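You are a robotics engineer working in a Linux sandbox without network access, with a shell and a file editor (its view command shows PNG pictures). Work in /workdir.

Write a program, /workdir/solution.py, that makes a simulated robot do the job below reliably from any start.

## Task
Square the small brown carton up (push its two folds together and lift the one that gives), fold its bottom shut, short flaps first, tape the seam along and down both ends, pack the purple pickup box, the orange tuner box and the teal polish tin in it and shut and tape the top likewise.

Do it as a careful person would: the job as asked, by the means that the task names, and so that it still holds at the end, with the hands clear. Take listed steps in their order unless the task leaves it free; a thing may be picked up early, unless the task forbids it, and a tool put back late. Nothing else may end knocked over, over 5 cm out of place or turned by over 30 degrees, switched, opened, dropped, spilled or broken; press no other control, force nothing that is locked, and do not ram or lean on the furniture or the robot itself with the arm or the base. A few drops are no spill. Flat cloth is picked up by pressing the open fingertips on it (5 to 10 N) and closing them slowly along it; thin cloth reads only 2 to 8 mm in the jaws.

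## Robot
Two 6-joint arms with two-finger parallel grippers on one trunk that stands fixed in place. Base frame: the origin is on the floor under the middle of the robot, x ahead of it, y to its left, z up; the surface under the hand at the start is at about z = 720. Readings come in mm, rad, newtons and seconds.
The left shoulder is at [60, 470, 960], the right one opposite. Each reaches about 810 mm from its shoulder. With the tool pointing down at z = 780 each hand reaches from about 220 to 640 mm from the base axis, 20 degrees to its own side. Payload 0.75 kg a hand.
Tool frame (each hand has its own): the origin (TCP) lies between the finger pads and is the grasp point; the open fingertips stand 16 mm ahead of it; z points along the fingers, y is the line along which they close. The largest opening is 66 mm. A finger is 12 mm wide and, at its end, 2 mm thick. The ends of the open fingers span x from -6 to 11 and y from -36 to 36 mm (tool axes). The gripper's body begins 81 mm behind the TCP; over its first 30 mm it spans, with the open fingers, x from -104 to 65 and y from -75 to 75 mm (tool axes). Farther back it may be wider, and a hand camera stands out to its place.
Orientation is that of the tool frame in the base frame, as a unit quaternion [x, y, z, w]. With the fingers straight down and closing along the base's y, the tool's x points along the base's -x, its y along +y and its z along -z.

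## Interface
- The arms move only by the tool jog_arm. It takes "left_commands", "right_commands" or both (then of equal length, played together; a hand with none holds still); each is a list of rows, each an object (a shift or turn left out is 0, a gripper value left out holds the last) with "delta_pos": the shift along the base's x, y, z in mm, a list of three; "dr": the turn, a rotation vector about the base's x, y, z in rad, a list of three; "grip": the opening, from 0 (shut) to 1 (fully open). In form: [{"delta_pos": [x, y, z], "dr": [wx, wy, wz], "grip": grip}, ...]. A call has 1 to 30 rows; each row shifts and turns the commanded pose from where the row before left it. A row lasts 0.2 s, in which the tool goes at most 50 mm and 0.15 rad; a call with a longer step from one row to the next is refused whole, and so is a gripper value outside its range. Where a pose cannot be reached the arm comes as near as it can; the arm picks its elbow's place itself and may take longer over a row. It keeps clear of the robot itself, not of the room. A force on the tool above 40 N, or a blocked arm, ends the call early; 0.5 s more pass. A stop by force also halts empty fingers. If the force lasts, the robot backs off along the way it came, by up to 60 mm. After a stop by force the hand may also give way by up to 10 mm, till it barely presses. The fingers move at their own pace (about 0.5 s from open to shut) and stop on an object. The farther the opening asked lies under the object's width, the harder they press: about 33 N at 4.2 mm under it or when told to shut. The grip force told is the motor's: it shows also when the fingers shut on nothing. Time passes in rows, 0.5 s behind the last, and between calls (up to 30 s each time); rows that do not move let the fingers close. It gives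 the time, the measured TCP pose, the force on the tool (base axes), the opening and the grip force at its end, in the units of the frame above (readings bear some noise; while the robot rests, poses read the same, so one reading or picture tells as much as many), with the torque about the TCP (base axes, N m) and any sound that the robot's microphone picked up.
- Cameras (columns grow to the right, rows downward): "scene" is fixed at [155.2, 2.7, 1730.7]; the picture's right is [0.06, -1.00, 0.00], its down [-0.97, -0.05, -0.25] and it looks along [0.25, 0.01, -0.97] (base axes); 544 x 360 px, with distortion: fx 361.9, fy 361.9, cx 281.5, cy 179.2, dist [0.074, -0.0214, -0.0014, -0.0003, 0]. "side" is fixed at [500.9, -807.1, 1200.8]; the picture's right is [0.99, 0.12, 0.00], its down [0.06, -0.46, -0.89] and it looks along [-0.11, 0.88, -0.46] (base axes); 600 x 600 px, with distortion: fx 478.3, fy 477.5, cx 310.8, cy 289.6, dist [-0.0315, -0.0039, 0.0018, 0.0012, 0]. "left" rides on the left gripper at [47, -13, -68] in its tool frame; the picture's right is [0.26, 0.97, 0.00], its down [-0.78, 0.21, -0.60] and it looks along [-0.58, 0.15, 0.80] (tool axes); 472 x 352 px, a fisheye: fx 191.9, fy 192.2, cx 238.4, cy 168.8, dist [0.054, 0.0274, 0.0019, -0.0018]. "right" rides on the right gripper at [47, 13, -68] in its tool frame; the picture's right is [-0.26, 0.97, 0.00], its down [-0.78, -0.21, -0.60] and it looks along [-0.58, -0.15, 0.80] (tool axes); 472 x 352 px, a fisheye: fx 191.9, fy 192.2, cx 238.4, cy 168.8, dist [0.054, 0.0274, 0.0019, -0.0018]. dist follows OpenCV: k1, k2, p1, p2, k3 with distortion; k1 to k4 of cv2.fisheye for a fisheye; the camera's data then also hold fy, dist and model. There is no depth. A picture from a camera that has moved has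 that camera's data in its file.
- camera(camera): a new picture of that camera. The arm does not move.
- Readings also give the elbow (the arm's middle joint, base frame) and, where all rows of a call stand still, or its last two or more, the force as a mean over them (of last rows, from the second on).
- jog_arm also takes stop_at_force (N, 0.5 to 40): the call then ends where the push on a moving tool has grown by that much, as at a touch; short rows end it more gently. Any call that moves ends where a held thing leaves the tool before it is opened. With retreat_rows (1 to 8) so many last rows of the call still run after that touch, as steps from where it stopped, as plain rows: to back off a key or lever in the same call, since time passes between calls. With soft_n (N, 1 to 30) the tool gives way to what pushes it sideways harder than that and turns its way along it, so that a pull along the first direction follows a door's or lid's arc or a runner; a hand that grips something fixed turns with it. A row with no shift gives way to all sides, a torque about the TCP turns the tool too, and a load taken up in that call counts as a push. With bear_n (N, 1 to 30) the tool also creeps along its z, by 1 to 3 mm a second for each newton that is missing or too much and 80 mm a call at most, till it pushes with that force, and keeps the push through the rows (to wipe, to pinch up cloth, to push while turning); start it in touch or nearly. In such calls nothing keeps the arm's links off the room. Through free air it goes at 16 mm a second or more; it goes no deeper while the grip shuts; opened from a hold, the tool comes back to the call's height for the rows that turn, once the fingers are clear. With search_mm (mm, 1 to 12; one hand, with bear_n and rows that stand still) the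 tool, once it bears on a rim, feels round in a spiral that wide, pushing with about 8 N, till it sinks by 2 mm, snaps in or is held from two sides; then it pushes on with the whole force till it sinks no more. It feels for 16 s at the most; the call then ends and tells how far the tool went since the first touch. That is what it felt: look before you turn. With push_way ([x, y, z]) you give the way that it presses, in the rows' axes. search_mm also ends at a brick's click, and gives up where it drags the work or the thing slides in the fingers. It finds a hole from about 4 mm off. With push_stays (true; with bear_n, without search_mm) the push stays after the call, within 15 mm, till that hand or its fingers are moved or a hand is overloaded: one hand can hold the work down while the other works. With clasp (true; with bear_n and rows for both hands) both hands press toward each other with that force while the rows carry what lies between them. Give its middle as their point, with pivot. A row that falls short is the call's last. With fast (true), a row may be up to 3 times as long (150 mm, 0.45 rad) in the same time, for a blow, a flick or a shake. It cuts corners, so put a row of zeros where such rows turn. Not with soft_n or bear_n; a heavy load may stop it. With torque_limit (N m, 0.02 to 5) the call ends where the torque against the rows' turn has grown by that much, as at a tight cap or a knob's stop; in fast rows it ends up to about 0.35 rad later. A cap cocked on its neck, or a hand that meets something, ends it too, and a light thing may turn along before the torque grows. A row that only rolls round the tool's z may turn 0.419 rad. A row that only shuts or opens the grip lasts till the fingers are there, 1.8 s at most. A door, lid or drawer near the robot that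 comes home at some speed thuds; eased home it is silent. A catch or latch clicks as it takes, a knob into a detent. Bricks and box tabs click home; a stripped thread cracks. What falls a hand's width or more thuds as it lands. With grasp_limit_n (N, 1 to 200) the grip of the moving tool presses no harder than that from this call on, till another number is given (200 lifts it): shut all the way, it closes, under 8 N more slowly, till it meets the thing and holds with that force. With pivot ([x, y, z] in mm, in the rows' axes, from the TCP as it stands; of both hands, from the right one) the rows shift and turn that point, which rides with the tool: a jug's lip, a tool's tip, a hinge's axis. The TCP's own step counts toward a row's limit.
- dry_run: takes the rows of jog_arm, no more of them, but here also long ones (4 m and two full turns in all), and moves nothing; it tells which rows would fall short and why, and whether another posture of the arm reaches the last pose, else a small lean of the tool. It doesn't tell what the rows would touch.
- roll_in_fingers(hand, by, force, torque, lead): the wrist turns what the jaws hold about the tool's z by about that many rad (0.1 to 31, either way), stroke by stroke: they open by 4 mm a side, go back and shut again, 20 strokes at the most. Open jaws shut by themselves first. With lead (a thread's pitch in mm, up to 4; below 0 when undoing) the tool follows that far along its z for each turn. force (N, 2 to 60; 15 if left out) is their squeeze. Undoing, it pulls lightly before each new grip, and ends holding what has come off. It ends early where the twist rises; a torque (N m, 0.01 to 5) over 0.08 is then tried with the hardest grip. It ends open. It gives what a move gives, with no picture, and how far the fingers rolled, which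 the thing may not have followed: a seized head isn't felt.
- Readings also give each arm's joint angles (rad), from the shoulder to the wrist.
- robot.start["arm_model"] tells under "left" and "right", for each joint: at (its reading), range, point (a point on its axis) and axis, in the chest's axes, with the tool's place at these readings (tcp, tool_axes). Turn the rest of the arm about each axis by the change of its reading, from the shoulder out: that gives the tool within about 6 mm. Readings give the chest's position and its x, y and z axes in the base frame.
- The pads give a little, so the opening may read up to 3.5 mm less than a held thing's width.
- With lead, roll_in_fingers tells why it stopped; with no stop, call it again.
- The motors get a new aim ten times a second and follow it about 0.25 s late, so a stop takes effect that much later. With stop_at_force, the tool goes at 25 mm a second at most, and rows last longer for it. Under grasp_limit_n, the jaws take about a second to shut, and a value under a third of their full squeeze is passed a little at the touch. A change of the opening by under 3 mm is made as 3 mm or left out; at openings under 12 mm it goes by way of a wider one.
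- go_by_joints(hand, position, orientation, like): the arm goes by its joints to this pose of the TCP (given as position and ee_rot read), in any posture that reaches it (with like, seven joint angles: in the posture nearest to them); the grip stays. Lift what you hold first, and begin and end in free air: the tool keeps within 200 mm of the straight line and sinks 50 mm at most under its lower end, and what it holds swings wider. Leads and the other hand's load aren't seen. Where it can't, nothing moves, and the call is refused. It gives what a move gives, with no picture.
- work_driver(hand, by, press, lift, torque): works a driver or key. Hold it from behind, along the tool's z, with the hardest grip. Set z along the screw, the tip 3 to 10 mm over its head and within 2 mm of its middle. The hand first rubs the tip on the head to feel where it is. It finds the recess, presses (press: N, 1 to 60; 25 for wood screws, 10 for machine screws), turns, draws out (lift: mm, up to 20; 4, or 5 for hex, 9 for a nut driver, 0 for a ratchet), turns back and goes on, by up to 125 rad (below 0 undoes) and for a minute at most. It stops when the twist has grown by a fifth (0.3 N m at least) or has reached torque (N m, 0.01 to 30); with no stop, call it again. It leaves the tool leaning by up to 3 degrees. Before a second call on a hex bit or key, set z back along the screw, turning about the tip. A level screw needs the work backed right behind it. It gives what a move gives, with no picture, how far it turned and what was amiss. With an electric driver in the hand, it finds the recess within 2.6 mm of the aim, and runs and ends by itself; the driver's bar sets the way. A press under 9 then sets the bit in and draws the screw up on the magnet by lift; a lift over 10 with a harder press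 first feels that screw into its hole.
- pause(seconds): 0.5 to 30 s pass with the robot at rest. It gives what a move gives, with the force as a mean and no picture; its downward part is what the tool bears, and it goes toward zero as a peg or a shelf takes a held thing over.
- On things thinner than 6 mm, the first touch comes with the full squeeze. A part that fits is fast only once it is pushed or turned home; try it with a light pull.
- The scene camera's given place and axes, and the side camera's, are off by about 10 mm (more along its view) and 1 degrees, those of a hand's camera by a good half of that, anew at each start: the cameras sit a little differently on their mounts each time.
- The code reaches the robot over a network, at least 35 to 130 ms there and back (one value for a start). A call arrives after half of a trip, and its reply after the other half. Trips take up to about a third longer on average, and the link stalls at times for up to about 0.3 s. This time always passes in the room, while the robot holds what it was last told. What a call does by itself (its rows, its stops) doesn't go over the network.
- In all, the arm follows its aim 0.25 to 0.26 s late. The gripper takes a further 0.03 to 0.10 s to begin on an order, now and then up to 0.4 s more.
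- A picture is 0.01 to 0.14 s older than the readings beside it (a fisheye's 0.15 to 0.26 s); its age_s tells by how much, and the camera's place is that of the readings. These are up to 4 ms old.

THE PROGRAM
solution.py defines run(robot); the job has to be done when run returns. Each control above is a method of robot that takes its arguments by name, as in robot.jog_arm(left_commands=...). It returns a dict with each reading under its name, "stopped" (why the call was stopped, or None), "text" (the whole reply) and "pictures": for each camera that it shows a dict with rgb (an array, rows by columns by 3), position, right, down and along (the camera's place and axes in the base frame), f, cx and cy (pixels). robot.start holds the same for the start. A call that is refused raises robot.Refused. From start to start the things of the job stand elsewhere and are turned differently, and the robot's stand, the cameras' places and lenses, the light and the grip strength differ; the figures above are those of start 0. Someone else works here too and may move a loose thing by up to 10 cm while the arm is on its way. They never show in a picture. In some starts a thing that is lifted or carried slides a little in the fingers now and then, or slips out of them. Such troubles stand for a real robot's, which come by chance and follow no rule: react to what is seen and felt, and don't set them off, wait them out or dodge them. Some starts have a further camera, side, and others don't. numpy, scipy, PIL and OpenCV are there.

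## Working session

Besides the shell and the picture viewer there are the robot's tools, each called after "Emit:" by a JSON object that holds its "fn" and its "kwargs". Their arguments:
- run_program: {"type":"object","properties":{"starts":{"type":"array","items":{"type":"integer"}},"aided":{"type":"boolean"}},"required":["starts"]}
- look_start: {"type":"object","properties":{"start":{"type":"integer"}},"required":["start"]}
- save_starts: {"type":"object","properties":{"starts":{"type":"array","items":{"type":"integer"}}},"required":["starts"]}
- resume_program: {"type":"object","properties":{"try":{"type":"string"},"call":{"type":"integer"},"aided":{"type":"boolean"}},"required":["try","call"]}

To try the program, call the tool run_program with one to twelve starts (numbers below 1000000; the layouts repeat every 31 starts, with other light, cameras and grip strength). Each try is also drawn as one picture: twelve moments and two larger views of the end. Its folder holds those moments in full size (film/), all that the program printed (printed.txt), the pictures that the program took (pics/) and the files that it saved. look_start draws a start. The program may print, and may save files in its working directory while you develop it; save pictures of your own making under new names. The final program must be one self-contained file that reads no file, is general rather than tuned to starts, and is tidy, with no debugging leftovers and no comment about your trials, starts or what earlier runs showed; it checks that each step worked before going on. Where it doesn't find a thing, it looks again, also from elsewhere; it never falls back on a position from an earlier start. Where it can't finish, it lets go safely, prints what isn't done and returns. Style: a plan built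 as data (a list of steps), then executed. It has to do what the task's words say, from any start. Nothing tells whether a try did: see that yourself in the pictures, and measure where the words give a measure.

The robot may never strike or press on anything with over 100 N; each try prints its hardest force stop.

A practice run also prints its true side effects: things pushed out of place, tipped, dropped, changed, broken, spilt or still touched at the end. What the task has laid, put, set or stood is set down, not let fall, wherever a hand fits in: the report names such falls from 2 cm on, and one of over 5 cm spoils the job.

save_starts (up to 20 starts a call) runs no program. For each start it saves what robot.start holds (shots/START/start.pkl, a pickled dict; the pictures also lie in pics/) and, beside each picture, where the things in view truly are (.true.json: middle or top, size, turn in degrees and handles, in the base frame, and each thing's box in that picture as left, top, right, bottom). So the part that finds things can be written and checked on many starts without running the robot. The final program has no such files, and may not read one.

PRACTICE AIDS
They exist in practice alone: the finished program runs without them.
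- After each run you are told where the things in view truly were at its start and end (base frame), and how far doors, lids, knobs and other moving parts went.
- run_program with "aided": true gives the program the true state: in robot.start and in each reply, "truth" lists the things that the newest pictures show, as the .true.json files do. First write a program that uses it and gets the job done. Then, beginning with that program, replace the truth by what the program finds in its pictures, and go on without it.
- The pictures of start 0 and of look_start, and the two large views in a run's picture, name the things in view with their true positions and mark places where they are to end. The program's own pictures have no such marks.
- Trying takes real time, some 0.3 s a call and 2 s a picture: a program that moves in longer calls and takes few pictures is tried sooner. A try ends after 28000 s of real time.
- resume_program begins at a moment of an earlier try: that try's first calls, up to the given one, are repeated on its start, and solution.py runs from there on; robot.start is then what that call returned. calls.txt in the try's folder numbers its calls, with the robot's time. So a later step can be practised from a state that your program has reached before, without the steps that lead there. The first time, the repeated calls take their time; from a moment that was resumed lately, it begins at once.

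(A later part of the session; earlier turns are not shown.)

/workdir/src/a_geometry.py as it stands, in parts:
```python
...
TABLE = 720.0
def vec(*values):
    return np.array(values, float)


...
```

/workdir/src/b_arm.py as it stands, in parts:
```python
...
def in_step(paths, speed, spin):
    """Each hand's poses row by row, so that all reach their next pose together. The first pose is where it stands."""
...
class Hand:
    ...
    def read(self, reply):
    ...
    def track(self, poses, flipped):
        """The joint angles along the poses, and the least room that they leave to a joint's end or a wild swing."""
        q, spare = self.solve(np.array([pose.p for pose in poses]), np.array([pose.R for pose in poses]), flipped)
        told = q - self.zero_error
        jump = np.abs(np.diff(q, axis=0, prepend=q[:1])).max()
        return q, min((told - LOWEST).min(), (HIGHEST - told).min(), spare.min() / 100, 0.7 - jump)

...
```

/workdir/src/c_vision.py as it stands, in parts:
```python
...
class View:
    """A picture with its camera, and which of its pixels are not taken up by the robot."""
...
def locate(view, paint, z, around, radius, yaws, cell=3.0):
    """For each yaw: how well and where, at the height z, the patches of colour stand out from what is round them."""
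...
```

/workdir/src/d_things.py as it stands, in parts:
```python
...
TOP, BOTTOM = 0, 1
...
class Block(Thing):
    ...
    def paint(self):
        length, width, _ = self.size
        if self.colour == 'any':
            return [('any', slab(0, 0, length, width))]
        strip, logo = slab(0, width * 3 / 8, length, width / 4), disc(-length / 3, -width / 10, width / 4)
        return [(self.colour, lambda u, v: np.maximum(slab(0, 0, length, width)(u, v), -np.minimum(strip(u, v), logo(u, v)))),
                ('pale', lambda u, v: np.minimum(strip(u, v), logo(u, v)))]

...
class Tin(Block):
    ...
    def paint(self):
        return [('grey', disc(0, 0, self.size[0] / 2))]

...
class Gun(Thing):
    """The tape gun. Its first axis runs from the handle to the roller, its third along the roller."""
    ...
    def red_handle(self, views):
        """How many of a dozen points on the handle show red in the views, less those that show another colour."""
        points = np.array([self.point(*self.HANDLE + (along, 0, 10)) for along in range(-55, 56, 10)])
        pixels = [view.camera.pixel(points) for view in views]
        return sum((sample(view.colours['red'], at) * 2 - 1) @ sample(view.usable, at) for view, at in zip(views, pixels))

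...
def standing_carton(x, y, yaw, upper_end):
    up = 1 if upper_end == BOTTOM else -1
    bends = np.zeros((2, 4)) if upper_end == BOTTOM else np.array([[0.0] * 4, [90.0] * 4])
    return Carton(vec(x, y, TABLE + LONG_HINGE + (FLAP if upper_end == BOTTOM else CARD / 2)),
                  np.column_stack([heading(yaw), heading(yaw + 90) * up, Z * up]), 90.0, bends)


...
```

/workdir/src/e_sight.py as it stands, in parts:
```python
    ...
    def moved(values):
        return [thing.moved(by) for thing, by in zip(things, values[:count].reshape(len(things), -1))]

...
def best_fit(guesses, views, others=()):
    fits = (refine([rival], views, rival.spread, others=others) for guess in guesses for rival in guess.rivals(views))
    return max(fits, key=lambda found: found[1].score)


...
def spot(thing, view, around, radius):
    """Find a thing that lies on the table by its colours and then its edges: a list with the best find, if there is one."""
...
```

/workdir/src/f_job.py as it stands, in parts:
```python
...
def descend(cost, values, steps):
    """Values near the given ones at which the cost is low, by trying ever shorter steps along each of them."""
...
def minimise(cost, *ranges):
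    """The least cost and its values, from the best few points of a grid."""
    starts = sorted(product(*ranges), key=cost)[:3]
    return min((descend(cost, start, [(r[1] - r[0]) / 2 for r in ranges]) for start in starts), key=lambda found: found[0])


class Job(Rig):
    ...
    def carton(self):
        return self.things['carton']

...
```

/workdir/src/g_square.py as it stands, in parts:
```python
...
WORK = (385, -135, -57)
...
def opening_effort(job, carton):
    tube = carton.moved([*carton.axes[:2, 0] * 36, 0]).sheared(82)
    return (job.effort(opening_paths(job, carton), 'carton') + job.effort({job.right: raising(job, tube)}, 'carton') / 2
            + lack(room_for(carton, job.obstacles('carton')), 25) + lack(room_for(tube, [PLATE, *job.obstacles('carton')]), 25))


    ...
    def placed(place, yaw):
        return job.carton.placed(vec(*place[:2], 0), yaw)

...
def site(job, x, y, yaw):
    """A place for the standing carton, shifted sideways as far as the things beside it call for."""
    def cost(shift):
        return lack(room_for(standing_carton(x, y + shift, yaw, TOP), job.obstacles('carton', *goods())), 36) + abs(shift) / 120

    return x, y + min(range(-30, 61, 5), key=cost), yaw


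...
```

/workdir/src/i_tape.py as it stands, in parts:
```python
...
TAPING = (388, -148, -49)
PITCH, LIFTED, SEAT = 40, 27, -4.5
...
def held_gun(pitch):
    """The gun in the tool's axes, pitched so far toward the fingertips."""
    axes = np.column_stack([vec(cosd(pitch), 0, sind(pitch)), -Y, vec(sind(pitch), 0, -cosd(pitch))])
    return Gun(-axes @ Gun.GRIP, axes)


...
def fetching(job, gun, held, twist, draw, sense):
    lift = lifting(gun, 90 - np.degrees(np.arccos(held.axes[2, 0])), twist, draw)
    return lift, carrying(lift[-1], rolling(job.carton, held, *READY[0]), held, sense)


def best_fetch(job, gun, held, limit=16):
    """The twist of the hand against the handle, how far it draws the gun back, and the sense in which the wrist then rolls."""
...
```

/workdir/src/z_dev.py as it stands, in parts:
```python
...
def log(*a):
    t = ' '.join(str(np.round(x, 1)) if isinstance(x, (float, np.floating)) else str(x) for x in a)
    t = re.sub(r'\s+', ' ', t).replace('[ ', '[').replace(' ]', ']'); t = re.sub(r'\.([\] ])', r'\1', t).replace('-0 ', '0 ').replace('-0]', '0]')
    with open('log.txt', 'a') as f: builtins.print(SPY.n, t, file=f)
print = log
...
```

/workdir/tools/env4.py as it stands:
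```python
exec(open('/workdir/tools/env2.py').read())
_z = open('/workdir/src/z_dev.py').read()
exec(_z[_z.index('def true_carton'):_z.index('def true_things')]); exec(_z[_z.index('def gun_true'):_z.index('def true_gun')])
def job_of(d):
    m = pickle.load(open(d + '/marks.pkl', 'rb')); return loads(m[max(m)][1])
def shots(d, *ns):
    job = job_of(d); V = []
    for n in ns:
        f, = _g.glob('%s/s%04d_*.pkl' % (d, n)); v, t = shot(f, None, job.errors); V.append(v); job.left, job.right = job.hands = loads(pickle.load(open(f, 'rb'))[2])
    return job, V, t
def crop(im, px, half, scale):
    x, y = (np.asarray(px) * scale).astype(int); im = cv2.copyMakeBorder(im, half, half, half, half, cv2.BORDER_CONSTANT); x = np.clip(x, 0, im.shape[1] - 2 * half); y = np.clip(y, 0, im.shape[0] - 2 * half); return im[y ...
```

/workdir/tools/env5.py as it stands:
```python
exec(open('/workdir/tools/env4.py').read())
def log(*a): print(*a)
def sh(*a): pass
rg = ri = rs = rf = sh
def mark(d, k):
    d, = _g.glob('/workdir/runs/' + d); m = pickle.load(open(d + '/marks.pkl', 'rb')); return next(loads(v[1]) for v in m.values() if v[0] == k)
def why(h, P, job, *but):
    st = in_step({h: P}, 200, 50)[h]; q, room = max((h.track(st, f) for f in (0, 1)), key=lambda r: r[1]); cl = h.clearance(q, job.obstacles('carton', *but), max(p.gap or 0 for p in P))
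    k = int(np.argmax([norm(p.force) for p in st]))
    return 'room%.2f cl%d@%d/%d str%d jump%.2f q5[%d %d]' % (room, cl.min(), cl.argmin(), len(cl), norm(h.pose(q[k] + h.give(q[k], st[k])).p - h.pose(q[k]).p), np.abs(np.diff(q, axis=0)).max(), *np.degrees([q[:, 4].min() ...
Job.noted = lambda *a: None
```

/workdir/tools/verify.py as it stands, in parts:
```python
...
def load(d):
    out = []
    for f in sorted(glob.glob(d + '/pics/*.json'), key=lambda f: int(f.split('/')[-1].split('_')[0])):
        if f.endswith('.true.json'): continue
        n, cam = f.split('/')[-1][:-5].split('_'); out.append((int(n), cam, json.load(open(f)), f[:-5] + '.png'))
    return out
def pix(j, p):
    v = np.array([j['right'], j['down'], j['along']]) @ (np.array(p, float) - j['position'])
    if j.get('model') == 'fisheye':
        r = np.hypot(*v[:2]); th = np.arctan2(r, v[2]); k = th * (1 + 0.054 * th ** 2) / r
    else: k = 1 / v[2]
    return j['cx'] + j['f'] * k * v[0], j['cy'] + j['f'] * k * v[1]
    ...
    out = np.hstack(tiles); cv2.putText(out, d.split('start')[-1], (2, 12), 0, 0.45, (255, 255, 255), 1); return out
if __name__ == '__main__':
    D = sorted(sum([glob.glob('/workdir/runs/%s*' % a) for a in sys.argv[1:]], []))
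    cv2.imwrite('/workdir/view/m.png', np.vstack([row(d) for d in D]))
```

```bash
cd /workdir && cat > /tmp/t2.py <<'EOF'
exec(open('/workdir/tools/env5.py').read())
import sys, time
def layouts():
    seen = {}
    for d in sorted(_g.glob('/workdir/runs/09[23457]_start*')): seen[int(d.split('start')[-1]) % 31] = d.split('/')[-1]
    return seen
for lay, d in sorted(layouts().items()):
    if lay % 2 != int(sys.argv[1]) or lay not in (3, 4, 5, 9, 11, 12, 14, 15, 16, 17, 21, 23, 24, 26): continue
    job = mark(d, 1); job.work = site(job, *WORK); out = []
    for shift in (0, -60, -95):
        job.things['gun'] = job.gun_home.moved([0, shift, 0]); t0 = time.process_time()
        f = lambda v: opening_effort(job, job.carton.placed(vec(*v[:2], 0), v[2]))
        c, b = minimise(f, range(385, 480, 30), range(-240, -90, 35), range(-100, -50, 15))
        r, rb = descend(lambda v: (f(v + (0, 0, 4)) + f(v - (0, 0, 4))) / 2, b, (15, 15, 6))
        j2 = copy(job); j2.things = {**job.things, 'carton': standing_carton(*site(job, *TAPING), TOP)}; held = held_gun(PITCH)
        ch = best_fetch(j2, job.things['gun'], held); room = job.right.track(in_step({job.right: sum(fetching(j2, job.things['gun'], held, *ch), [])}, 200, 50)[job.right], False)[1]
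        out.append('%.1f rob %.1f %s fetch %.2f' % (c, r, rb.round().astype(int), room))
    print(lay, job.gun_home.middle[:2].round(), ' | '.join(out), 't%d' % (time.process_time() - t0), flush=True)
EOF
(OMP_NUM_THREADS=1 python3 /tmp/t2.py 0 > /tmp/o0.txt 2>&1 &); OMP_NUM_THREADS=1 python3 /tmp/t2.py 1; sleep 5; cat /tmp/o0.txt
```

```text
3 [ 357. -553.] 0.6 rob 0.9 [ 396 -244  -61] fetch 0.26 | 0.4 rob 0.5 [ 411 -264  -66] fetch 0.27 | 0.4 rob 0.5 [ 411 -268  -66] fetch 0.27 t6
5 [ 376. -452.] 2.1 rob 3.6 [ 464 -187  -76] fetch 0.13 | 0.7 rob 1.4 [ 449 -188  -88] fetch 0.08 | 0.1 rob 0.2 [ 404 -240  -65] fetch 0.07 t5
9 [ 353. -489.] 0.9 rob 1.2 [ 422 -166  -80] fetch 0.03 | 0.1 rob 0.2 [ 415 -201  -80] fetch 0.08 | 0.1 rob 0.1 [ 408 -217  -80] fetch 0.08 t7
11 [ 381. -448.] 0.6 rob 0.8 [475 -99 -90] fetch 0.08 | 0.0 rob 0.0 [ 445 -121  -88] fetch 0.17 | 0.0 rob 0.0 [ 449 -150  -88] fetch 0.18 t4
15 [ 380. -483.] 0.9 rob 1.6 [ 445 -187  -76] fetch 0.16 | 0.2 rob 0.4 [ 445 -204  -74] fetch 0.25 | 0.0 rob 0.1 [ 422 -202  -79] fetch 0.26 t6
17 [ 379. -544.] 0.2 rob 0.3 [ 430 -174  -90] fetch 0.18 | 0.1 rob 0.2 [ 419 -204  -86] fetch 0.19 | 0.1 rob 0.2 [ 419 -204  -86] fetch 0.19 t5
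21 [ 500. -491.] 0.8 rob 1.5 [ 404 -212  -78] fetch 0.08 | 0.2 rob 0.2 [ 404 -239  -70] fetch 0.06 | 0.0 rob 0.1 [ 400 -244  -66] fetch 0.00 t5
23 [ 368. -557.] 0.5 rob 0.9 [ 422 -261  -67] fetch 0.25 | 0.3 rob 0.4 [ 411 -262  -70] fetch 0.25 | 0.3 rob 0.4 [ 408 -266  -70] fetch 0.25 t4
4 [ 427. -341.] 2.6 rob 2.9 [419 -69 -99] fetch 0.08 | 1.1 rob 1.2 [ 415 -100  -98] fetch 0.07 | 0.3 rob 0.6 [ 422 -108  -95] fetch 0.04 t6
12 [ 346. -454.] 0.7 rob 1.2 [ 460 -182  -80] fetch 0.08 | 0.1 rob 0.3 [ 422 -227  -68] fetch 0.06 | 0.0 rob 0.0 [ 422 -219  -78] fetch 0.02 t6
14 [ 410. -519.] 0.8 rob 1.2 [ 422 -223  -57] fetch 0.08 | 0.0 rob 0.1 [ 422 -214  -76] fetch 0.07 | 0.0 rob 0.0 [ 419 -223  -76] fetch 0.08 t7
16 [ 384. -395.] 2.2 rob 2.7 [ 494 -118  -85] fetch 0.05 | 0.2 rob 0.5 [ 404 -103  -79] fetch 0.08 | 0.2 rob 0.2 [ 434 -131  -86] fetch 0.08 t5
24 [ 385. -470.] 1.6 rob 1.8 [ 460 -187  -74] fetch 0.08 | 0.2 rob 0.3 [ 426 -192  -80] fetch 0.04 | 0.0 rob 0.0 [ 426 -209  -79] fetch 0.07 t6
26 [ 349. -517.] 0.1 rob 0.4 [ 422 -227  -68] fetch 0.08 | 0.0 rob 0.1 [ 411 -235  -70] fetch 0.18 | 0.0 rob 0.1 [ 411 -235  -72] fetch 0.22 t6
```

```bash
cd /workdir && awk '$1>=56 && $1<=150' runs/097_start3018/log.txt | cut -c1-170; sed -n 150,200p src/g_square.py; grep -l "square the carton up: stopped" runs/09[2-7]_start*/log.txt
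```

```text
56  gauge [4 4.4 0] c[0 0 0] b[1 0 -1] p[1 1 -1] o[0 1 0] t[-3 0 0] g[-4 2 1]
56 == 1 square the carton up t117
56  best [475 -117.5 -85] 0.6 now 1.7
59  look carton m0.73 n235 err [0 0 0] th0 C[371 -106 726] d-98 th2
66 slid to [451 -78 726] -97 r e[2 -1 0] f[0 6 14] C[451 -80 726] d-97 th2
71  look carton m0.73 n261 err [0 0 0] th0 C[450 -84 726] d-97 th2
74  look carton m0.74 n218 err [0 0 0] th0 C[450 -84 726] d-97 th2
82 slid to [455 -90 726] -97 r e[2 -3 0] f[0 6 11] C[459 -95 726] d-97 th2
87  look carton m0.73 n262 err [-1 0 0] th0 C[460 -94 726] d-97 th2
94  look carton m0.69 n403 err [-1 0 0] th0 C[460 -94 726] d-97 th2
102 down [0 0 -2.9] [0 0 2.1] l e[0 0 0] f[-1 0 0] o40 r e[3 -2 -2] f[-1 -2 9] o40 C[460 -94 726] d-97 th2
103  ! stopped in row 7 (right hand): the force on the tool passed its limit at 40 N (the readings are from after the 
103 square the carton up: stopped in row 7 (right hand): the force on the tool passed its limit at 40 N (the readings are from after the stop); the commanded pose is now 
103 TROUBLE [('square_up', 1661), ('move', 369), ('send', 364)] 
108  l e[0 0 0] f[-2 1 2] o40 r e[0 0 0] f[-5 -2 8] o39 C[460 -94 726] d-97 th2
116  look carton m0.73 n262 err [0 0 0] th0 C[460 -94 726] d-97 th2
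116  best [475 -117.5 -85] 0.6 now 0.8
120  look carton m0.71 n203 err [-1 0 0] th0 C[460 -94 726] d-97 th2
130 slid to [475 -118 726] -85 l e[-5 -5 -2] f[6 -2 4] r e[2 -2 0] f[-4 -5 15] C[477 -121 726] d-84 th2
136  look carton m0.71 n279 err [0 0 0] th0 C[475 -119 726] d-84 th2
143  look carton m0.68 n437 err [-1 0 0] th0 C[475 -119 726] d-84 th2
        sh(job, 'down %s %s' % (left.bias, right.bias), left, right)
        for push in (0.1, 4, 11, PUSH, PUSH):
            job.move(job.both([squeezing(fold, way, 2, 2, push)]), speed=20)
            off = right.at.p - right.goal.p
            sh(job, 'ramp', left, right)
            if left.at.p[2] > left.goal.p[2] + 5 or norm(left.at.p - left.goal.p) > 20:
                raise Trouble('the left fingers have slipped over the fold')
            right.learn(way * (off @ way))
            right.sag = right.sag - Z * np.clip(off[2] / 2, -2, 2)
    stages = [(start, 0)] * (not carton.flat) + [stage for stage in OPENING if stage[0] >= start]
    for part in (stages[:2], stages[2:5], stages[5:]):
        job.move(job.both([squeezing(fold, way, angle, angle, push) for angle, push in part]), speed=40)
        rs(job, 'th%d' % part[-1][0])
        if right.miss @ way < -24:
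            raise Trouble('the right fingers have slipped over the fold')
    job.wait(9)
    job.move(job.both([squeezing(fold, way, angle, 131, max(0, angle - 70) / 18) for angle in range(125, 59, -5)]), speed=50)
    job.shift({left: Z * 6 - way * 10, right: way * 50})
    job.shift({left: Z * 150 - way * 30, right: Z * 60})
    job.things['carton'] = tube = carton.moved([*way[:2] * 36, 0]).sheared(80)
    if job.see('carton', *map(tube.sheared, SHEARS)).shear <= 62:
        raise Trouble('the carton has not opened')


def make_room(job):
    """Push the lying carton along by its upper flap's edge, till the hand fits between it and the robot."""
    def room(by):
        q = hand.track(raising(job, job.carton.moved([*-out[:2] * by, 0]))[:3], False)[0]
        return hand.clearance(q, [], 40).min()

    hand = job.right
    for _ in range(3):
        out = job.carton.axes[:, 2]
        if room(0) > 13:
            return
        by = next((by for by in range(10, 130, 5) if room(by) > 22), 130)
        edge = Pose.touching(job.carton.hinge(BACK, BOTTOM)[0] + out * FLAP - Z * 14, aim(azimuth(-out), 12), TIP_HIGH, JAWS)
        above, ready, end = edge + (out * 22 + Z * 50), edge + out * 22, edge + -out * by
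        job.reach(hand, [above, ready, end], 'carton')
        job.check('carton')
        job.settle({hand: ready}, speed=70)
        job.settle({hand: end}, speed=30)
        sh(job, 'nudged %d' % by, hand)
        job.move({hand: [end + out * 20, end + (out * 20 + Z * 50)]}, speed=70)
        job.see('carton', job.carton.moved([*-out[:2] * by, 0]))
    raise Trouble('the carton lies too near the robot')


def stand_up(job):
    """Pinch a bottom flap and stand the carton on its top flaps."""
    hand = job.right
runs/095_start139/log.txt
runs/097_start3018/log.txt
```

```bash
cd /workdir && python3 - <<'EOF'
exec(open('tools/verify.py').read().split("if __name__")[0])
P = load('runs/096_start3011')
R = [p for p in P if p[1] == 'right' and p[2]['position'][1] < -300 and p[2]['along'][2] < -0.5 and p[0] < 480]
print([(p[0], np.round(p[2]['position']).astype(int).tolist()) for p in R])
R = [p for p in R if p[0] > 300][:8]
cv2.imwrite('view/m.png', np.vstack([np.hstack([cv2.putText(cv2.resize(cv2.imread(p[3]), (354, 264)), str(p[0]), (5, 20), 0, 0.7, (255, 255, 255), 2) for p in (R + R)[k:k + 4]]) for k in (0, 4)]))
EOF
```

```text
[(71, [233, -520, 1158]), (76, [431, -362, 928]), (96, [232, -522, 1153]), (141, [391, -390, 845]), (366, [231, -522, 1150]), (370, [423, -474, 919]), (381, [233, -522, 1149]), (385, [422, -471, 918]), (396, [231, -520, 1150]), (400, [422, -472, 919])]
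```

View /workdir/view/m.png

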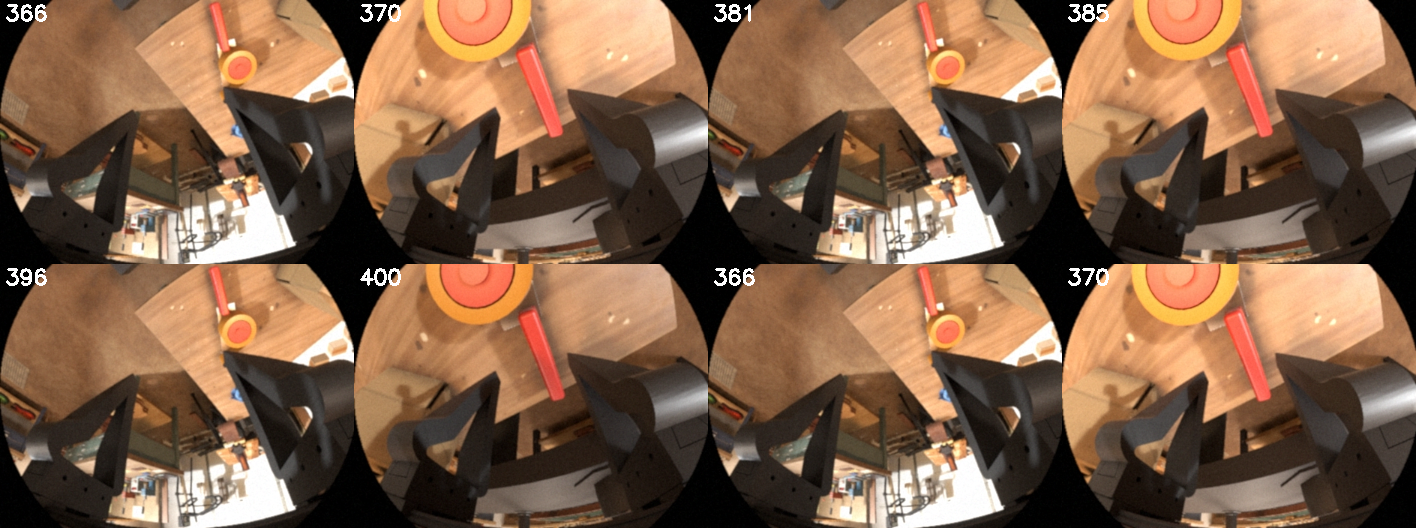

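```bash
cd /workdir && grep -B8 -A4 "square the carton up: stopped" runs/095_start139/log.txt | cut -c1-150; grep -n "def spot\b" -A42 src/e_sight.py; grep -n "^class Gun" -A62 src/d_things.py
```

```text
0 == 0 look round and calibrate t0
56  gauge [-1.3 0.3 0] c[0 0 -1] b[4 -1 -1] p[3 -2 -2] o[3 -1 -1] t[2 -3 0] g[-6 0 0]
56 == 1 square the carton up t119
56  best [448.8 -183.1 -75.6] 0.9 now 4.1
60  look carton m0.73 n149 err [0 -1 -1] th0 C[315 -186 726] d-87 th2
68  ! stopped in row 4 (right hand): the force on the tool passed its limit at 42 N (the readings are from after the 
68 square the carton up: stopped in row 4 (right hand): the force on the tool passed its limit at 42 N (the readings are from after the stop); the com
68 TROUBLE [('square_up', 1646), ('lay_out', 1633), ('drag', 1588), ('settle', 383)] 
73  l e[0 0 0] f[0 -1 4] r e[1 0 0] f[1 0 4] o62 C[318 -187 726] d-86 th2
81  look carton m0.74 n206 err [-1 0 -1] th0 C[318 -188 726] d-86 th2
81  best [448.8 -183.1 -75.6] 0.9 now 4.1
192:def spot(thing, view, around, radius):
193-    """Find a thing that lies on the table by its colours and then its edges: a list with the best find, if there is one."""
194-    top = TABLE + 8 if isinstance(thing, Carton) else thing.middle[2] + thing.size[2] / 2 * (not isinstance(thing, Tin))
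195-    plain = len(thing.paint()) == 1
196-    yaws = [0] if isinstance(thing, Tin) else range(0, 180 if plain else 360, 4 if plain else 6)
197-    peaks = locate(view, thing.paint(), top, around, radius, yaws, 4.0 if plain and len(yaws) > 1 else 2.5)
198-    peaks, fits = sorted(peaks, key=lambda peak: -peak[0]), []
199-    needed = 0.97 if isinstance(thing, Block) and thing.colour != 'any' else 0
200-    for k, (score, yaw, place) in enumerate(peaks):
201-        if score < max(0.25, 0.8 * peaks[0][0]) or len(fits) > 3 or any(abs(wrap(yaw - peak[1])) < 20 for peak in peaks[:k]):
202-            continue
203-        guess = thing.placed(place, yaw)
204-        if isinstance(thing, Carton):
205-            guess = max(guess, guess.moved([0, 0, 180]), key=lambda carton: slot_depth(carton, view))
206-        (found,), result = best_fit([guess], [view])
207-        if result.match > max(0.3, needed - score) and (not isinstance(thing, Gun) or found.red_handle([view]) > 3):
208-            fits.append((score + result.match / 3, found))
209-    return [found for _, found in sorted(fits, key=lambda found: found[0])[-1:]]
210-
211-
212-def find_leaflet(view):
213-    """A leaning wall that stands for the leaflet, set on the edge of its white face that is nearest to the robot."""
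214-    white = cv2.morphologyEx((view.colours['white'] * view.usable > 0.7).astype(np.uint8), cv2.MORPH_CLOSE, np.ones((5, 5)))
215-    _, labels, stats, _ = cv2.connectedComponentsWithStats(white)
216-    points = view.camera.on_level(np.argwhere(labels > 0)[:, ::-1], TABLE)
217-    inside = (points[:, 0] > 480) & (points[:, 0] < 1100) & (np.abs(points[:, 1]) < 650)
218-    parts = labels[labels > 0]
219-    if inside.sum() < 300:
220-        return []
221-    hull = cv2.convexHull(points[inside & (parts == np.bincount(parts[inside]).argmax()), :2].astype(np.float32))[:, 0]
222-    hull = cv2.approxPolyDP(hull, 8, True)[:, 0]
223-    a, b = max(zip(hull, np.roll(hull, -1, 0)), key=lambda side: side[0][1] - side[1][1])
224-    axes = turn(Z, azimuth(a - b) - 90) @ turn(Y, 20)
225-    return [Box(at_height((a + b) / 2, TABLE) + axes @ vec(50, 0, 140), axes, vec(100, max(norm(a - b), 420) + 30, 300))]
226-
227-
228-def align(view, things):
229-    """How the view's camera has to be moved to see the things where they are taken to be, or None."""
230-    outline = outline_of(things, view.camera.place)
231-
232-    def model(by):
233-        return [(view, view.given.moved(by), outline)]
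234-
94:class Gun(Thing):
95-    """The tape gun. Its first axis runs from the handle to the roller, its third along the roller."""
96-    size, weight = vec(307, 125, 58), 4.5
97-    ROLL, HANDLE, ROLLER, GRIP = vec(38.4, 8.4, 0), vec(-84, -18, 0), vec(142.5, -51, 0), vec(-46, -18, -4)
98-    FACE, BREADTH = (-22, -18, 13), 21.2
99-    SIDE_PLATE = np.array([(-38, -30, -27), (-38, 25, -27), (66, 25, -27), (150, -42, -27), (142, -55, -27)])
100-    RESTING = [(np.eye(3), 29), (turn(X, 180), 28), (turn(Y, -22) @ turn(X, -90), 49), (turn(Y, -7) @ turn(X, 90), 45)]
101-
102-    def moved(self, by):
103-        """Six values shift it and turn it about the grip, in its own axes."""
104-        if len(by) == 3:
105-            return super().moved(by)
106-        axes = self.axes @ rotation(by[3:])
107-        return Gun(self.point(*self.GRIP + by[:3]) - axes @ self.GRIP, axes)
108-
109-    def swivelled(self, angle):
110-        turned = self.moved([0, 0, angle])
111-        return turned.moved([*(self.point(*self.ROLL) - turned.point(*self.ROLL))[:2], 0])
112-
113-    def red_handle(self, views):
114-        """How many of a dozen points on the handle show red in the views, less those that show another colour."""
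115-        points = np.array([self.point(*self.HANDLE + (along, 0, 10)) for along in range(-55, 56, 10)])
116-        pixels = [view.camera.pixel(points) for view in views]
117-        return sum((sample(view.colours['red'], at) * 2 - 1) @ sample(view.usable, at) for view, at in zip(views, pixels))
118-
119-    def rivals(self, views):
120-        best = max(sorted(range(-180, 180, 2), key=abs), key=lambda angle: self.swivelled(angle).red_handle(views))
121-        return [self.swivelled(best + angle) for angle in (0, 4, -4)]
122-
123-    def boxes(self):
124-        return [Box(self.point(*middle), self.axes, vec(*size)) for middle, size in (
125-            (self.HANDLE, (140, 24, 36)), (self.ROLL, (110, 110, 58)), ((125, -40, 0), (60, 46, 58)))]
126-
127-    def bodies(self):
128-        """The corners of the convex parts that are strongly coloured: handle, roll, and the roller with the tape to it."""
129-        rims = np.array([heading(angle) + Z * side for angle, side in product(range(0, 360, 20), (-1, 1))])
130-        parts = (self.HANDLE + CORNERS * (63, 9, 15), self.ROLL + rims * (53, 53, 22.5),
131-                 np.concatenate([self.ROLLER + rims * (11, 11, 22.5), self.ROLL + rims[:2] * (0, 0, 22.5)]))
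132-        return [self.middle + part @ self.axes.T for part in parts]
133-
134-    def paint(self):
135-        return [('red', disc(*self.ROLL[:2], 36)), ('red', slab(*self.HANDLE[:2], 130, 26))]
136-
137-    def outline(self, eye):
138-        hub = Outline.of_drum(self.point(*self.ROLL + 23.5 * Z), self.axes, 36.6, 0, eye)
139-        return (Outline.of_drum(self.point(*self.ROLL), self.axes, 54, 47, eye) + Outline(hub.edges[:16], hub.faces[:0])
140-                + Outline.of_drum(self.point(*self.ROLLER), self.axes, 12, 49, eye)
141-                + Outline.of_rounded(Box(self.point(*self.HANDLE), self.axes, vec(127, 19, 30)), eye))
142-
143-
144-@dataclass
145-class Carton(Thing):
146-    """Its axes run along the front wall, from front to back and to the bottom end. Shear is the angle at its folds.
147-
148-    Bends holds how far the flaps are folded in: by end (top, bottom) and by wall (front, right, back, left)."""
149-    shear: float
150-    bends: np.ndarray
151-    tape: bool = False
152-
153-    @property
154-    def slant(self):
155-        return self.axes @ vec(cosd(self.shear), sind(self.shear), 0)
156-
```

```bash
cd /workdir && sed -n 1,256p src/c_vision.py
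```

```text
# ---------------------------------------------------------------------------------------------------------------------
# Vision: cameras, and the fit of outline models to the edges in their pictures
# ---------------------------------------------------------------------------------------------------------------------
@dataclass
class Camera:
    place: np.ndarray
    axes: np.ndarray
    focal: np.ndarray
    centre: np.ndarray
    dist: np.ndarray
    fisheye: bool

    @classmethod
    def of(cls, picture):
        u, _, vt = np.linalg.svd(np.column_stack([picture['right'], picture['down'], picture['along']]))
        return cls(vec(*picture['position']), u @ vt, vec(picture['f'], picture.get('fy', picture['f'])),
                   vec(picture['cx'], picture['cy']), vec(*picture.get('dist', [0] * 5)),
                   picture.get('model') == 'fisheye')

    def moved(self, by, about=None):
        """The camera shifted by the first three values and turned by the last three, about itself or a point."""
        about, turned = self.place if about is None else about, rotation(by[3:6])
        return replace(self, place=about + by[:3] + turned @ (self.place - about), axes=turned @ self.axes)

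    def pixel(self, points):
        q, k = (points - self.place) @ self.axes, self.dist
        if self.fisheye:
            r = norm(q[..., :2]) + 1e-9
            t = np.arctan2(r, q[..., 2])
            d = q[..., :2] * (t * np.polyval([*k[3::-1], 1], np.minimum(t * t, 3)) / r)[..., None]
        else:
            d = q[..., :2] / np.maximum(q[..., 2:], 1e-3)
            x, y = d[..., 0], d[..., 1]
            r2 = np.minimum(x * x + y * y, 2)
            skew = np.stack([2 * k[2] * x * y + k[3] * (r2 + 2 * x * x), k[2] * (r2 + 2 * y * y) + 2 * k[3] * x * y], -1)
            d = d * np.polyval([k[4], k[1], k[0], 1], r2)[..., None] + skew
        return d * self.focal + self.centre

    def ray(self, pixels):
        want = (np.asarray(pixels, float) - self.centre) / self.focal
        d = want.copy()
        for _ in range(25):
            r = norm(d)[..., None] + 1e-9
            q = np.concatenate([d * np.sin(r) / r, np.cos(r)] if self.fisheye else [d, np.ones_like(r)], -1)
            way = unit(q) @ self.axes.T
            d = d + 0.6 * (want - (self.pixel(self.place + way * 100) - self.centre) / self.focal)
        return way

    def on_level(self, pixels, z):
        way = self.ray(pixels)
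        return self.place + way * ((z - self.place[2]) / way[..., 2])[..., None]


def sample(image, pixels):
    """The image's values at pixel positions of any shape; zero outside it."""
    flat = np.clip(pixels, -1e4, 1e4).astype(np.float32).reshape(-1, 2)
    padded = np.resize(flat, (-(-len(flat) // 1024), 1024, 2))
    values = cv2.remap(image, padded, None, cv2.INTER_LINEAR).reshape(-1, *image.shape[2:])
    return values[:len(flat)].reshape(pixels.shape[:-1] + image.shape[2:])


def above(value, level, softness):
    return np.clip((value - level) / softness + 0.5, 0, 1)


class View:
    """A picture with its camera, and which of its pixels are not taken up by the robot."""

    def __init__(self, picture):
        self.given = self.camera = Camera.of(picture)
        self.rgb, self.hand, self.told = picture['rgb'], None, None
        red, green, blue = np.log(cv2.GaussianBlur(self.rgb.astype(np.float32), (0, 0), 0.7) + 6).transpose(2, 0, 1)
        self.tone, self.redness, self.yellowness = (red + green + blue) / 3, red - green, green - blue
        self.marks = np.dstack([self.tone, 2.0 * self.yellowness - 2.4 * self.redness, 0.5 * (red - blue)])
        self.usable = np.zeros(self.tone.shape, np.float32)
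        self.usable[3:-3, 3:-3] = 1
        if self.camera.fisheye:
            rows, columns = np.indices(self.tone.shape)
            self.usable *= np.hypot(columns - self.camera.centre[0], rows - self.camera.centre[1]) < 226

    def leave_out(self, points, margin=3):
        """Ignore the pixels covered by the convex body with these corners."""
        pairs = (points[:, None] + points[None]).reshape(-1, 3) / 2
        ahead = pairs[unit(pairs - self.camera.place) @ self.camera.axes[:, 2] > 0.15]
        if len(ahead):
            hull = cv2.convexHull(np.round(self.camera.pixel(ahead)).astype(np.int32))
            cv2.fillPoly(self.usable, [hull], 0)
            cv2.polylines(self.usable, [hull], True, 0, 2 * margin + 1)

    @cached_property
    def colours(self):
        """How much each pixel is of each named colour, from 0 to 1, judged against the table's own colour."""
        x, y = np.meshgrid(np.arange(220, 590, 8.0), np.arange(-600, 380, 8.0))
        pixels = self.camera.pixel(np.dstack([x, y, np.full_like(x, TABLE)]))
        planes = np.dstack([self.tone, self.redness, self.yellowness])
        seen = sample(planes, pixels)[sample(self.usable, pixels) > 0.99]
        seen = seen if len(seen) > 50 else planes[self.usable > 0]
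        tone, redness, yellowness = np.median(seen, axis=0)
        r, y = (self.redness - redness) / (redness + yellowness), (self.yellowness - yellowness) / (redness + yellowness)
        hue = np.degrees(np.arctan2(self.yellowness, self.redness) - np.percentile(np.arctan2(seen[:, 2], seen[:, 1]), 36))
        maps = {'card': above(hue, 3.8, 4) * above(r + y, -0.45, 0.2) * above(-hue, -25, 5),
                'purple': above(-y, 0.65, 0.3) * above(r, -0.45, 0.2),
                'orange': above(r + y, 0.55, 0.4) * above(y, 0.2, 0.2),
                'red': above(r, 0.55, 0.3) * above(-y, -0.3, 0.3),
                'white': above(-r - y, 0.35, 0.2) * above(self.tone - tone, 0.4, 0.2),
                'grey': above(-r - y, 0.25, 0.3)}
        maps['any'] = np.max(list(maps.values()), axis=0)
        weakest = np.log(self.rgb.min(2) + 6.0)
        maps['pale'] = above(weakest - cv2.GaussianBlur(weakest, (0, 0), 4), 0.08, 0.16)
        return {name: share.astype(np.float32) for name, share in maps.items()}

    def edge_strength(self, pixels, normals, offsets):
        """How much like an edge the picture is, from 0 to 1, at the offsets across each piece of outline."""
        along = normals[..., ::-1] * (1, -1)
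        grid = pixels[:, None] + normals[:, None] * offsets[:, None]
        change = sum(sample(self.marks, grid + (along * a + normals * 0.8)[:, None])
                     - sample(self.marks, grid + (along * a - normals * 0.8)[:, None]) for a in (-3, -1, 1, 3)) / 4
        size = norm(change)
        crest = (size >= np.roll(size, 1, 1)) & (size >= np.roll(size, -1, 1))
        crest[:, 0] = crest[:, -1] = False
        return crest * size ** 2 / (size ** 2 + 0.07 ** 2) * (sample(self.usable, grid) > 0.99)


@dataclass
class Outline:
    """Straight edges that may show in a picture, and the parallelograms that may hide them."""
    edges: np.ndarray
    faces: np.ndarray

    def __add__(self, other):
        return Outline(np.concatenate([self.edges, other.edges]), np.concatenate([self.faces, other.faces]))

    @classmethod
    def of_box(cls, box):
        corners = box.corners()
        return cls(corners[BOX_EDGES], corners[BOX_FACES])

    @classmethod
    def of_rounded(cls, box, eye):
        """A box with rounded edges, which shows only its silhouette; the other edges shrink to nothing."""
        outline, local = cls.of_box(box), (eye - box.middle) @ box.axes
        for k, (i, j) in enumerate(BOX_EDGES):
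            facing = (local * CORNERS[i] > box.size / 2)[CORNERS[i] == CORNERS[j]]
            if facing.sum() != 1:
                outline.edges[k, 1] = outline.edges[k, 0]
        return outline

    @classmethod
    def of_drum(cls, middle, axes, radius, length, eye):
        """A cylinder along the third of the axes, as seen from the eye."""
        local = (eye - middle) @ axes
        graze = np.degrees(np.arccos(min(1, radius / (norm(local[:2]) + 1e-9))))
        angles = azimuth(local) + np.r_[np.arange(0, 360, 22.5), graze, -graze]
        ring = np.column_stack([cosd(angles), sind(angles)]) @ axes[:, :2].T * radius
        low, high = middle + ring - axes[:, 2] * length / 2, middle + ring + axes[:, 2] * length / 2
        i, j = np.arange(16), np.arange(1, 17) % 16
        edges = [np.stack(pair, 1) for pair in ((low[i], low[j]), (high[i], high[j]), (low[16:], high[16:]))]
        caps = [rim[k:16:4] for rim in (low, high) for k in range(4)]
        return cls(np.concatenate(edges), np.concatenate([np.stack([low[i], low[j], high[j], high[i]], 1), caps]))

    def points(self, which, share):
        return self.edges[which, 0] + (self.edges[which, 1] - self.edges[which, 0]) * share[:, None]

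    def hides(self, eye, points):
        origin, a, b = self.faces[:, 0], self.faces[:, 1] - self.faces[:, 0], self.faces[:, 3] - self.faces[:, 0]
        normal, way = np.cross(a, b), points - eye
        reach = ((origin - eye) * normal).sum(1) / (way @ normal.T + 1e-9)
        hit = eye + way[:, None] * reach[..., None] - origin
        area = (normal ** 2).sum(1)
        u, v = (hit * np.cross(b, normal)).sum(2) / area, (hit * np.cross(normal, a)).sum(2) / area
        ahead = (reach > 0) & ((1 - reach) * norm(way)[:, None] > 4)
        return (ahead & (u > 0) & (u < 1) & (v > 0) & (v < 1)).any(1)

    def pieces(self, view, camera, step=7, everywhere=False):
        """The pieces of the edges that show: their edge, their place along it, their pixel and their normal."""
        ends = camera.pixel(self.edges)
        counts = np.clip(np.round(norm(ends[:, 1] - ends[:, 0]) / step), 1, 40).astype(int)
        which = np.repeat(np.arange(len(counts)), counts)
        share = np.concatenate([(np.arange(n) + 0.5) / n for n in counts])
        points = self.points(which, share)
        pixels = camera.pixel(points)
        along = camera.pixel(self.points(which, share + 0.01)) - pixels
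        shown = ((sample(view.usable, pixels) > 0.99) | everywhere) & ~self.hides(camera.place, points)
        shown &= norm(along) * 100 / counts[which] > 1.5
        return which[shown], share[shown], pixels[shown], unit(along[shown, ::-1] * (1, -1))


@dataclass
class Fit:
    values: np.ndarray
    match: float
    count: int
    doubt: np.ndarray
    score: float


def fit(model, guess, spread, blurs=(4, 3, 2, 1.5, 1, 0.8, 0.7), start=None):
    """Move the model's values, known to within the spread, till its outlines lie on edges.

    The model gives a list of (view, camera, outline) for any values. The blurs, in pixels, narrow round by round."""
    guess, spread = np.array(guess, float), np.array(spread, float)
    values, free = np.array(guess if start is None else start, float), np.flatnonzero(spread)
    for blur in blurs:
        nudged = [model(values + np.eye(len(values))[i] * spread[i] * 0.01) for i in free]
        offsets = np.linspace(-1, 1, 4 * int(2.5 * blur + 1) + 1) * int(2.5 * blur + 1)
        normal, pull, found = np.eye(len(free)), (guess - values)[free] / spread[free], [np.zeros(0)]
        for k, (view, camera, outline) in enumerate(model(values)):
            which, share, pixels, normals = outline.pieces(view, camera)
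            if not len(which):
                continue
            likely = view.edge_strength(pixels, normals, offsets) * np.exp(-0.5 * (offsets / blur) ** 2)
            total = likely.sum(1)
            miss = likely @ offsets / (total + 1e-9)
            slope = np.array([((m[k][1].pixel(m[k][2].points(which, share)) - pixels) * normals).sum(1) * 100
                              for m in nudged]).T
            weight = total / (total + 0.25) / (blur ** 2 + 0.5)
            normal, pull = normal + slope.T @ (slope * weight[:, None]), pull + slope.T @ (weight * miss)
            found.append(np.minimum(total, 1))
        values[free] += np.linalg.solve(normal, pull) * spread[free]
    found, doubt = np.concatenate(found), np.zeros(len(values))
    doubt[free] = np.sqrt(np.diag(np.linalg.inv(normal))) * spread[free]
    score = np.log((found + 0.15) / 0.4).sum() - 0.5 * (((values - guess)[free] / spread[free]) ** 2).sum()
    return Fit(values, found.sum() / max(len(found), 1), len(found), doubt, score)


def slab(a, b, length, width):
    """The distance from a rectangle in a thing's top, below zero inside it."""
    return lambda u, v: np.maximum(np.abs(u - a) - length / 2, np.abs(v - b) - width / 2)


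def disc(a, b, radius):
    return lambda u, v: np.hypot(u - a, v - b) - radius


def locate(view, paint, z, around, radius, yaws, cell=3.0):
    """For each yaw: how well and where, at the height z, the patches of colour stand out from what is round them."""
    reach = np.arange(-70, 71) * cell
    u, v = np.meshgrid(reach, reach)
    half = int(max(np.hypot(u, v)[shape(u, v) < 15].max() for _, shape in paint) / cell) + 1
    u, v = np.meshgrid(*[np.arange(-half, half + 1) * cell] * 2)
    x, y = np.meshgrid(*[np.arange(-int(radius / cell) - half, int(radius / cell) + half + 1) * cell] * 2)
    pixels = view.camera.pixel(at_height(around, z) + x[..., None] * X + y[..., None] * Y)
    maps = {name: (sample(view.colours[name], pixels) - 0.15) * sample(view.usable, pixels) for name, _ in paint}
    peaks = []
    for yaw in yaws:
        score = 0
        for name, shape in paint:
            d = shape(u * cosd(yaw) + v * sind(yaw), v * cosd(yaw) - u * sind(yaw))
            inside, ring = d < 0, (d > 2) & (d < 15)
            kernel = (inside / inside.sum() - ring / ring.sum()) / len(paint)
            score = score + cv2.matchTemplate(maps[name], kernel.astype(np.float32), cv2.TM_CCORR)
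        row, column = np.unravel_index(score.argmax(), score.shape)
        peaks.append((score[row, column], yaw, at_height(around, z) + vec(x[0, column + half], y[row + half, 0], 0)))
    return peaks
```

```bash
cd /workdir && cat > /tmp/t3.py <<'EOF'
exec(open('/workdir/tools/env5.py').read())
import json
def pic(d, n):
    f, = _g.glob('/workdir/runs/%s/pics/%03d_*.json' % (d, n)); j = json.load(open(f)); j['rgb'] = cv2.imread(f[:-5] + '.png')[..., ::-1].copy(); v = View(j); v.name = 'right'; return v
g = Gun(vec(427, -436, TABLE + 29), np.eye(3))
for n in (366, 370, 385, 400):
    v = pic('096_start3011', n)
    peaks = sorted(locate(v, g.paint(), g.middle[2] + 29, g.middle, 40, range(0, 360, 6), 2.5), key=lambda p: -p[0])
    print(n, [(round(float(p[0]), 2), p[1], p[2].round()) for p in peaks[:2]], [(f.middle.round(), round(f.yaw)) for f in spot(g, v, g.middle, 40)])
    (found,), r = best_fit([g], [v]); print('   fit', found.middle.round(), round(found.yaw), round(r.match, 2), r.count, round(found.red_handle([v]), 1))
    if n == 366: g = spot(g, v, g.middle, 40)[0]
EOF
OMP_NUM_THREADS=1 python3 /tmp/t3.py; grep -n "^def best_fit" -A24 src/e_sight.py;  grep -n "^def view_of" -A22 src/e_sight.py
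```

```text
366 [(0.38, 348, array([ 420., -464.,  778.])), (0.36, 354, array([ 422., -456.,  778.]))] []
   fit [ 426. -436.  749.] -1 0.25 82 -0.4
54:def best_fit(guesses, views, others=()):
55-    fits = (refine([rival], views, rival.spread, others=others) for guess in guesses for rival in guess.rivals(views))
56-    return max(fits, key=lambda found: found[1].score)
57-
58-
59-def fit_close(thing, view):
60-    """A box or the tin as a hand sees it from close by, and how well its edges and colours match.
61-
62-    At this range a few mm shift the picture far, so the fit starts from many places and heights."""
63-    def model(by):
64-        camera = view.camera.moved([0, 0, by[3], 0, 0, 0])
65-        return [(view, camera, thing.moved(by[:3]).outline(camera.place))]
66-
67-    def rated(start):
68-        result = fit(model, np.zeros(4), (8, 8, 3, 6), start=start)
69-        found = thing.moved(result.values[:3])
70-        top = found.middle[2] + found.size[2] / 2 - result.values[3]
71-        colours = locate(view, found.paint(), top, found.middle, 0, [found.yaw], 2.5)[0][0]
72-        return result.score + 80 * colours, found, result.match + colours
73-
74-    return max(map(rated, product(range(-10, 11, 5), range(-10, 11, 5), [0], (-5, 2, 9))), key=lambda found: found[0])[1:]
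75-
76-
77-def sweep(thing, views, radius, yaws, count=4):
78-    """The few places near a thing's own that lay its outline best on edges in views from afar, with their scores."""
13:def view_of(picture, name, hands, error):
14-    view = View(picture)
15-    view.name, view.hand = name, next((hand for hand in hands if hand.name == name), None)
16-    if view.hand:
17-        view.told = view.hand.joints - view.hand.zero_error
18-        view.camera = mounted(view, view.hand.zero_error, view.hand.mount_error)
19-    else:
20-        view.camera = view.given.moved(error)
21-    for hand in hands:
22-        elbow, wrist, tcp, forearm, _, tool = hand.links(hand.joints)
23-        parts = gripper_parts(hand.gap, hand.side)
24-        for part in parts[:3] if hand is view.hand else parts:
25-            view.leave_out(tcp + part @ tool.T, 7 if hand is view.hand else 2)
26-        if hand is not view.hand:
27-            cube = CORNERS @ forearm.T * 36
28-            for a, b in ((hand.shoulder, elbow), (elbow, wrist), (wrist, tcp - tool[:, 2] * 150)):
29-                view.leave_out(np.concatenate([a + cube, b + cube]), 2)
30-    return view
31-
32-
33-def refine(things, views, spread=(12, 12, 4), blurs=(4, 3, 2, 1.5, 1, 0.8, 0.7), start=None, others=()):
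34-    """The things moved onto their edges in the views, and how well they match there. Others may hide them."""
35-    count = len(spread) * len(things)Traceback (most recent call last):
  File "/tmp/t3.py", line 11, in <module>
    if n == 366: g = spot(g, v, g.middle, 40)[0]
                     ~~~~~~~~~~~~~~~~~~~~~~~~^^^
IndexError: list index out of range
```

```bash
cd /workdir && sed -i 's/if n == 366: g = spot(g, v, g.middle, 40)\[0\]/if n in (366, 370): g = (spot(g, v, g.middle, 120) + [g])[0]; print("    wide", g.middle.round(), round(g.yaw))/; s/for n in (366, 370, 385, 400)/for n in (366, 370, 370, 385, 400)/' /tmp/t3.py && OMP_NUM_THREADS=1 python3 /tmp/t3.py; cat > /tmp/t4.py <<'EOF'
import re, glob
for f in sorted(glob.glob('/workdir/runs/09[3457]_start*/log.txt')):
    L = open(f).read().split('\n')
    for i, l in enumerate(L):
        if re.match(r'\d+ (grasped|slid R)', l):
            m = [x for x in L[max(0, i - 3):i] if 'look gun' in x]
            print(re.sub(r'.*look gun m(\S+) n(\d+) err (.*)', r'\1/\2', m[-1]), end=' ')
EOF
python3 /tmp/t4.py | tr ' ' '\n' | sort | head -12 | tr '\n' ' '
```

```text
366 [(0.38, 348, array([ 420., -464.,  778.])), (0.36, 354, array([ 422., -456.,  778.]))] []
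   fit [ 426. -436.  749.] -1 0.25 82 -0.4
    wide [ 427. -436.  749.] 0
370 [(0.35, 354, array([ 434., -444.,  778.])), (0.35, 348, array([ 432., -448.,  778.]))] [(array([ 433., -446.,  749.]), -9)]
   fit [ 426. -435.  749.] -2 0.21 123 12.0
    wide [ 433. -446.  749.] -9
370 [(0.35, 354, array([ 433., -444.,  778.])), (0.34, 348, array([ 433., -449.,  778.]))] [(array([ 433., -446.,  749.]), -9)]
   fit [ 433. -446.  749.] -9 0.47 116 12.0
    wide [ 433. -446.  749.] -9
385 [(0.35, 354, array([ 433., -444.,  778.])), (0.35, 348, array([ 433., -449.,  778.]))] [(array([ 433., -446.,  749.]), -9)]
   fit [ 433. -445.  749.] -9 0.45 118 12.0
400 [(0.52, 354, array([ 433., -444.,  778.])), (0.52, 348, array([ 433., -449.,  778.]))] [(array([ 433., -445.,  749.]), -10)]
   fit [ 433. -446.  749.] -9 0.54 118 12.0
0.41/108 0.43/108 0.44/110 0.46/112 0.47/108 0.50/102 0.50/106 0.51/108 0.51/124 0.52/106 0.52/109 0.52/111 
```

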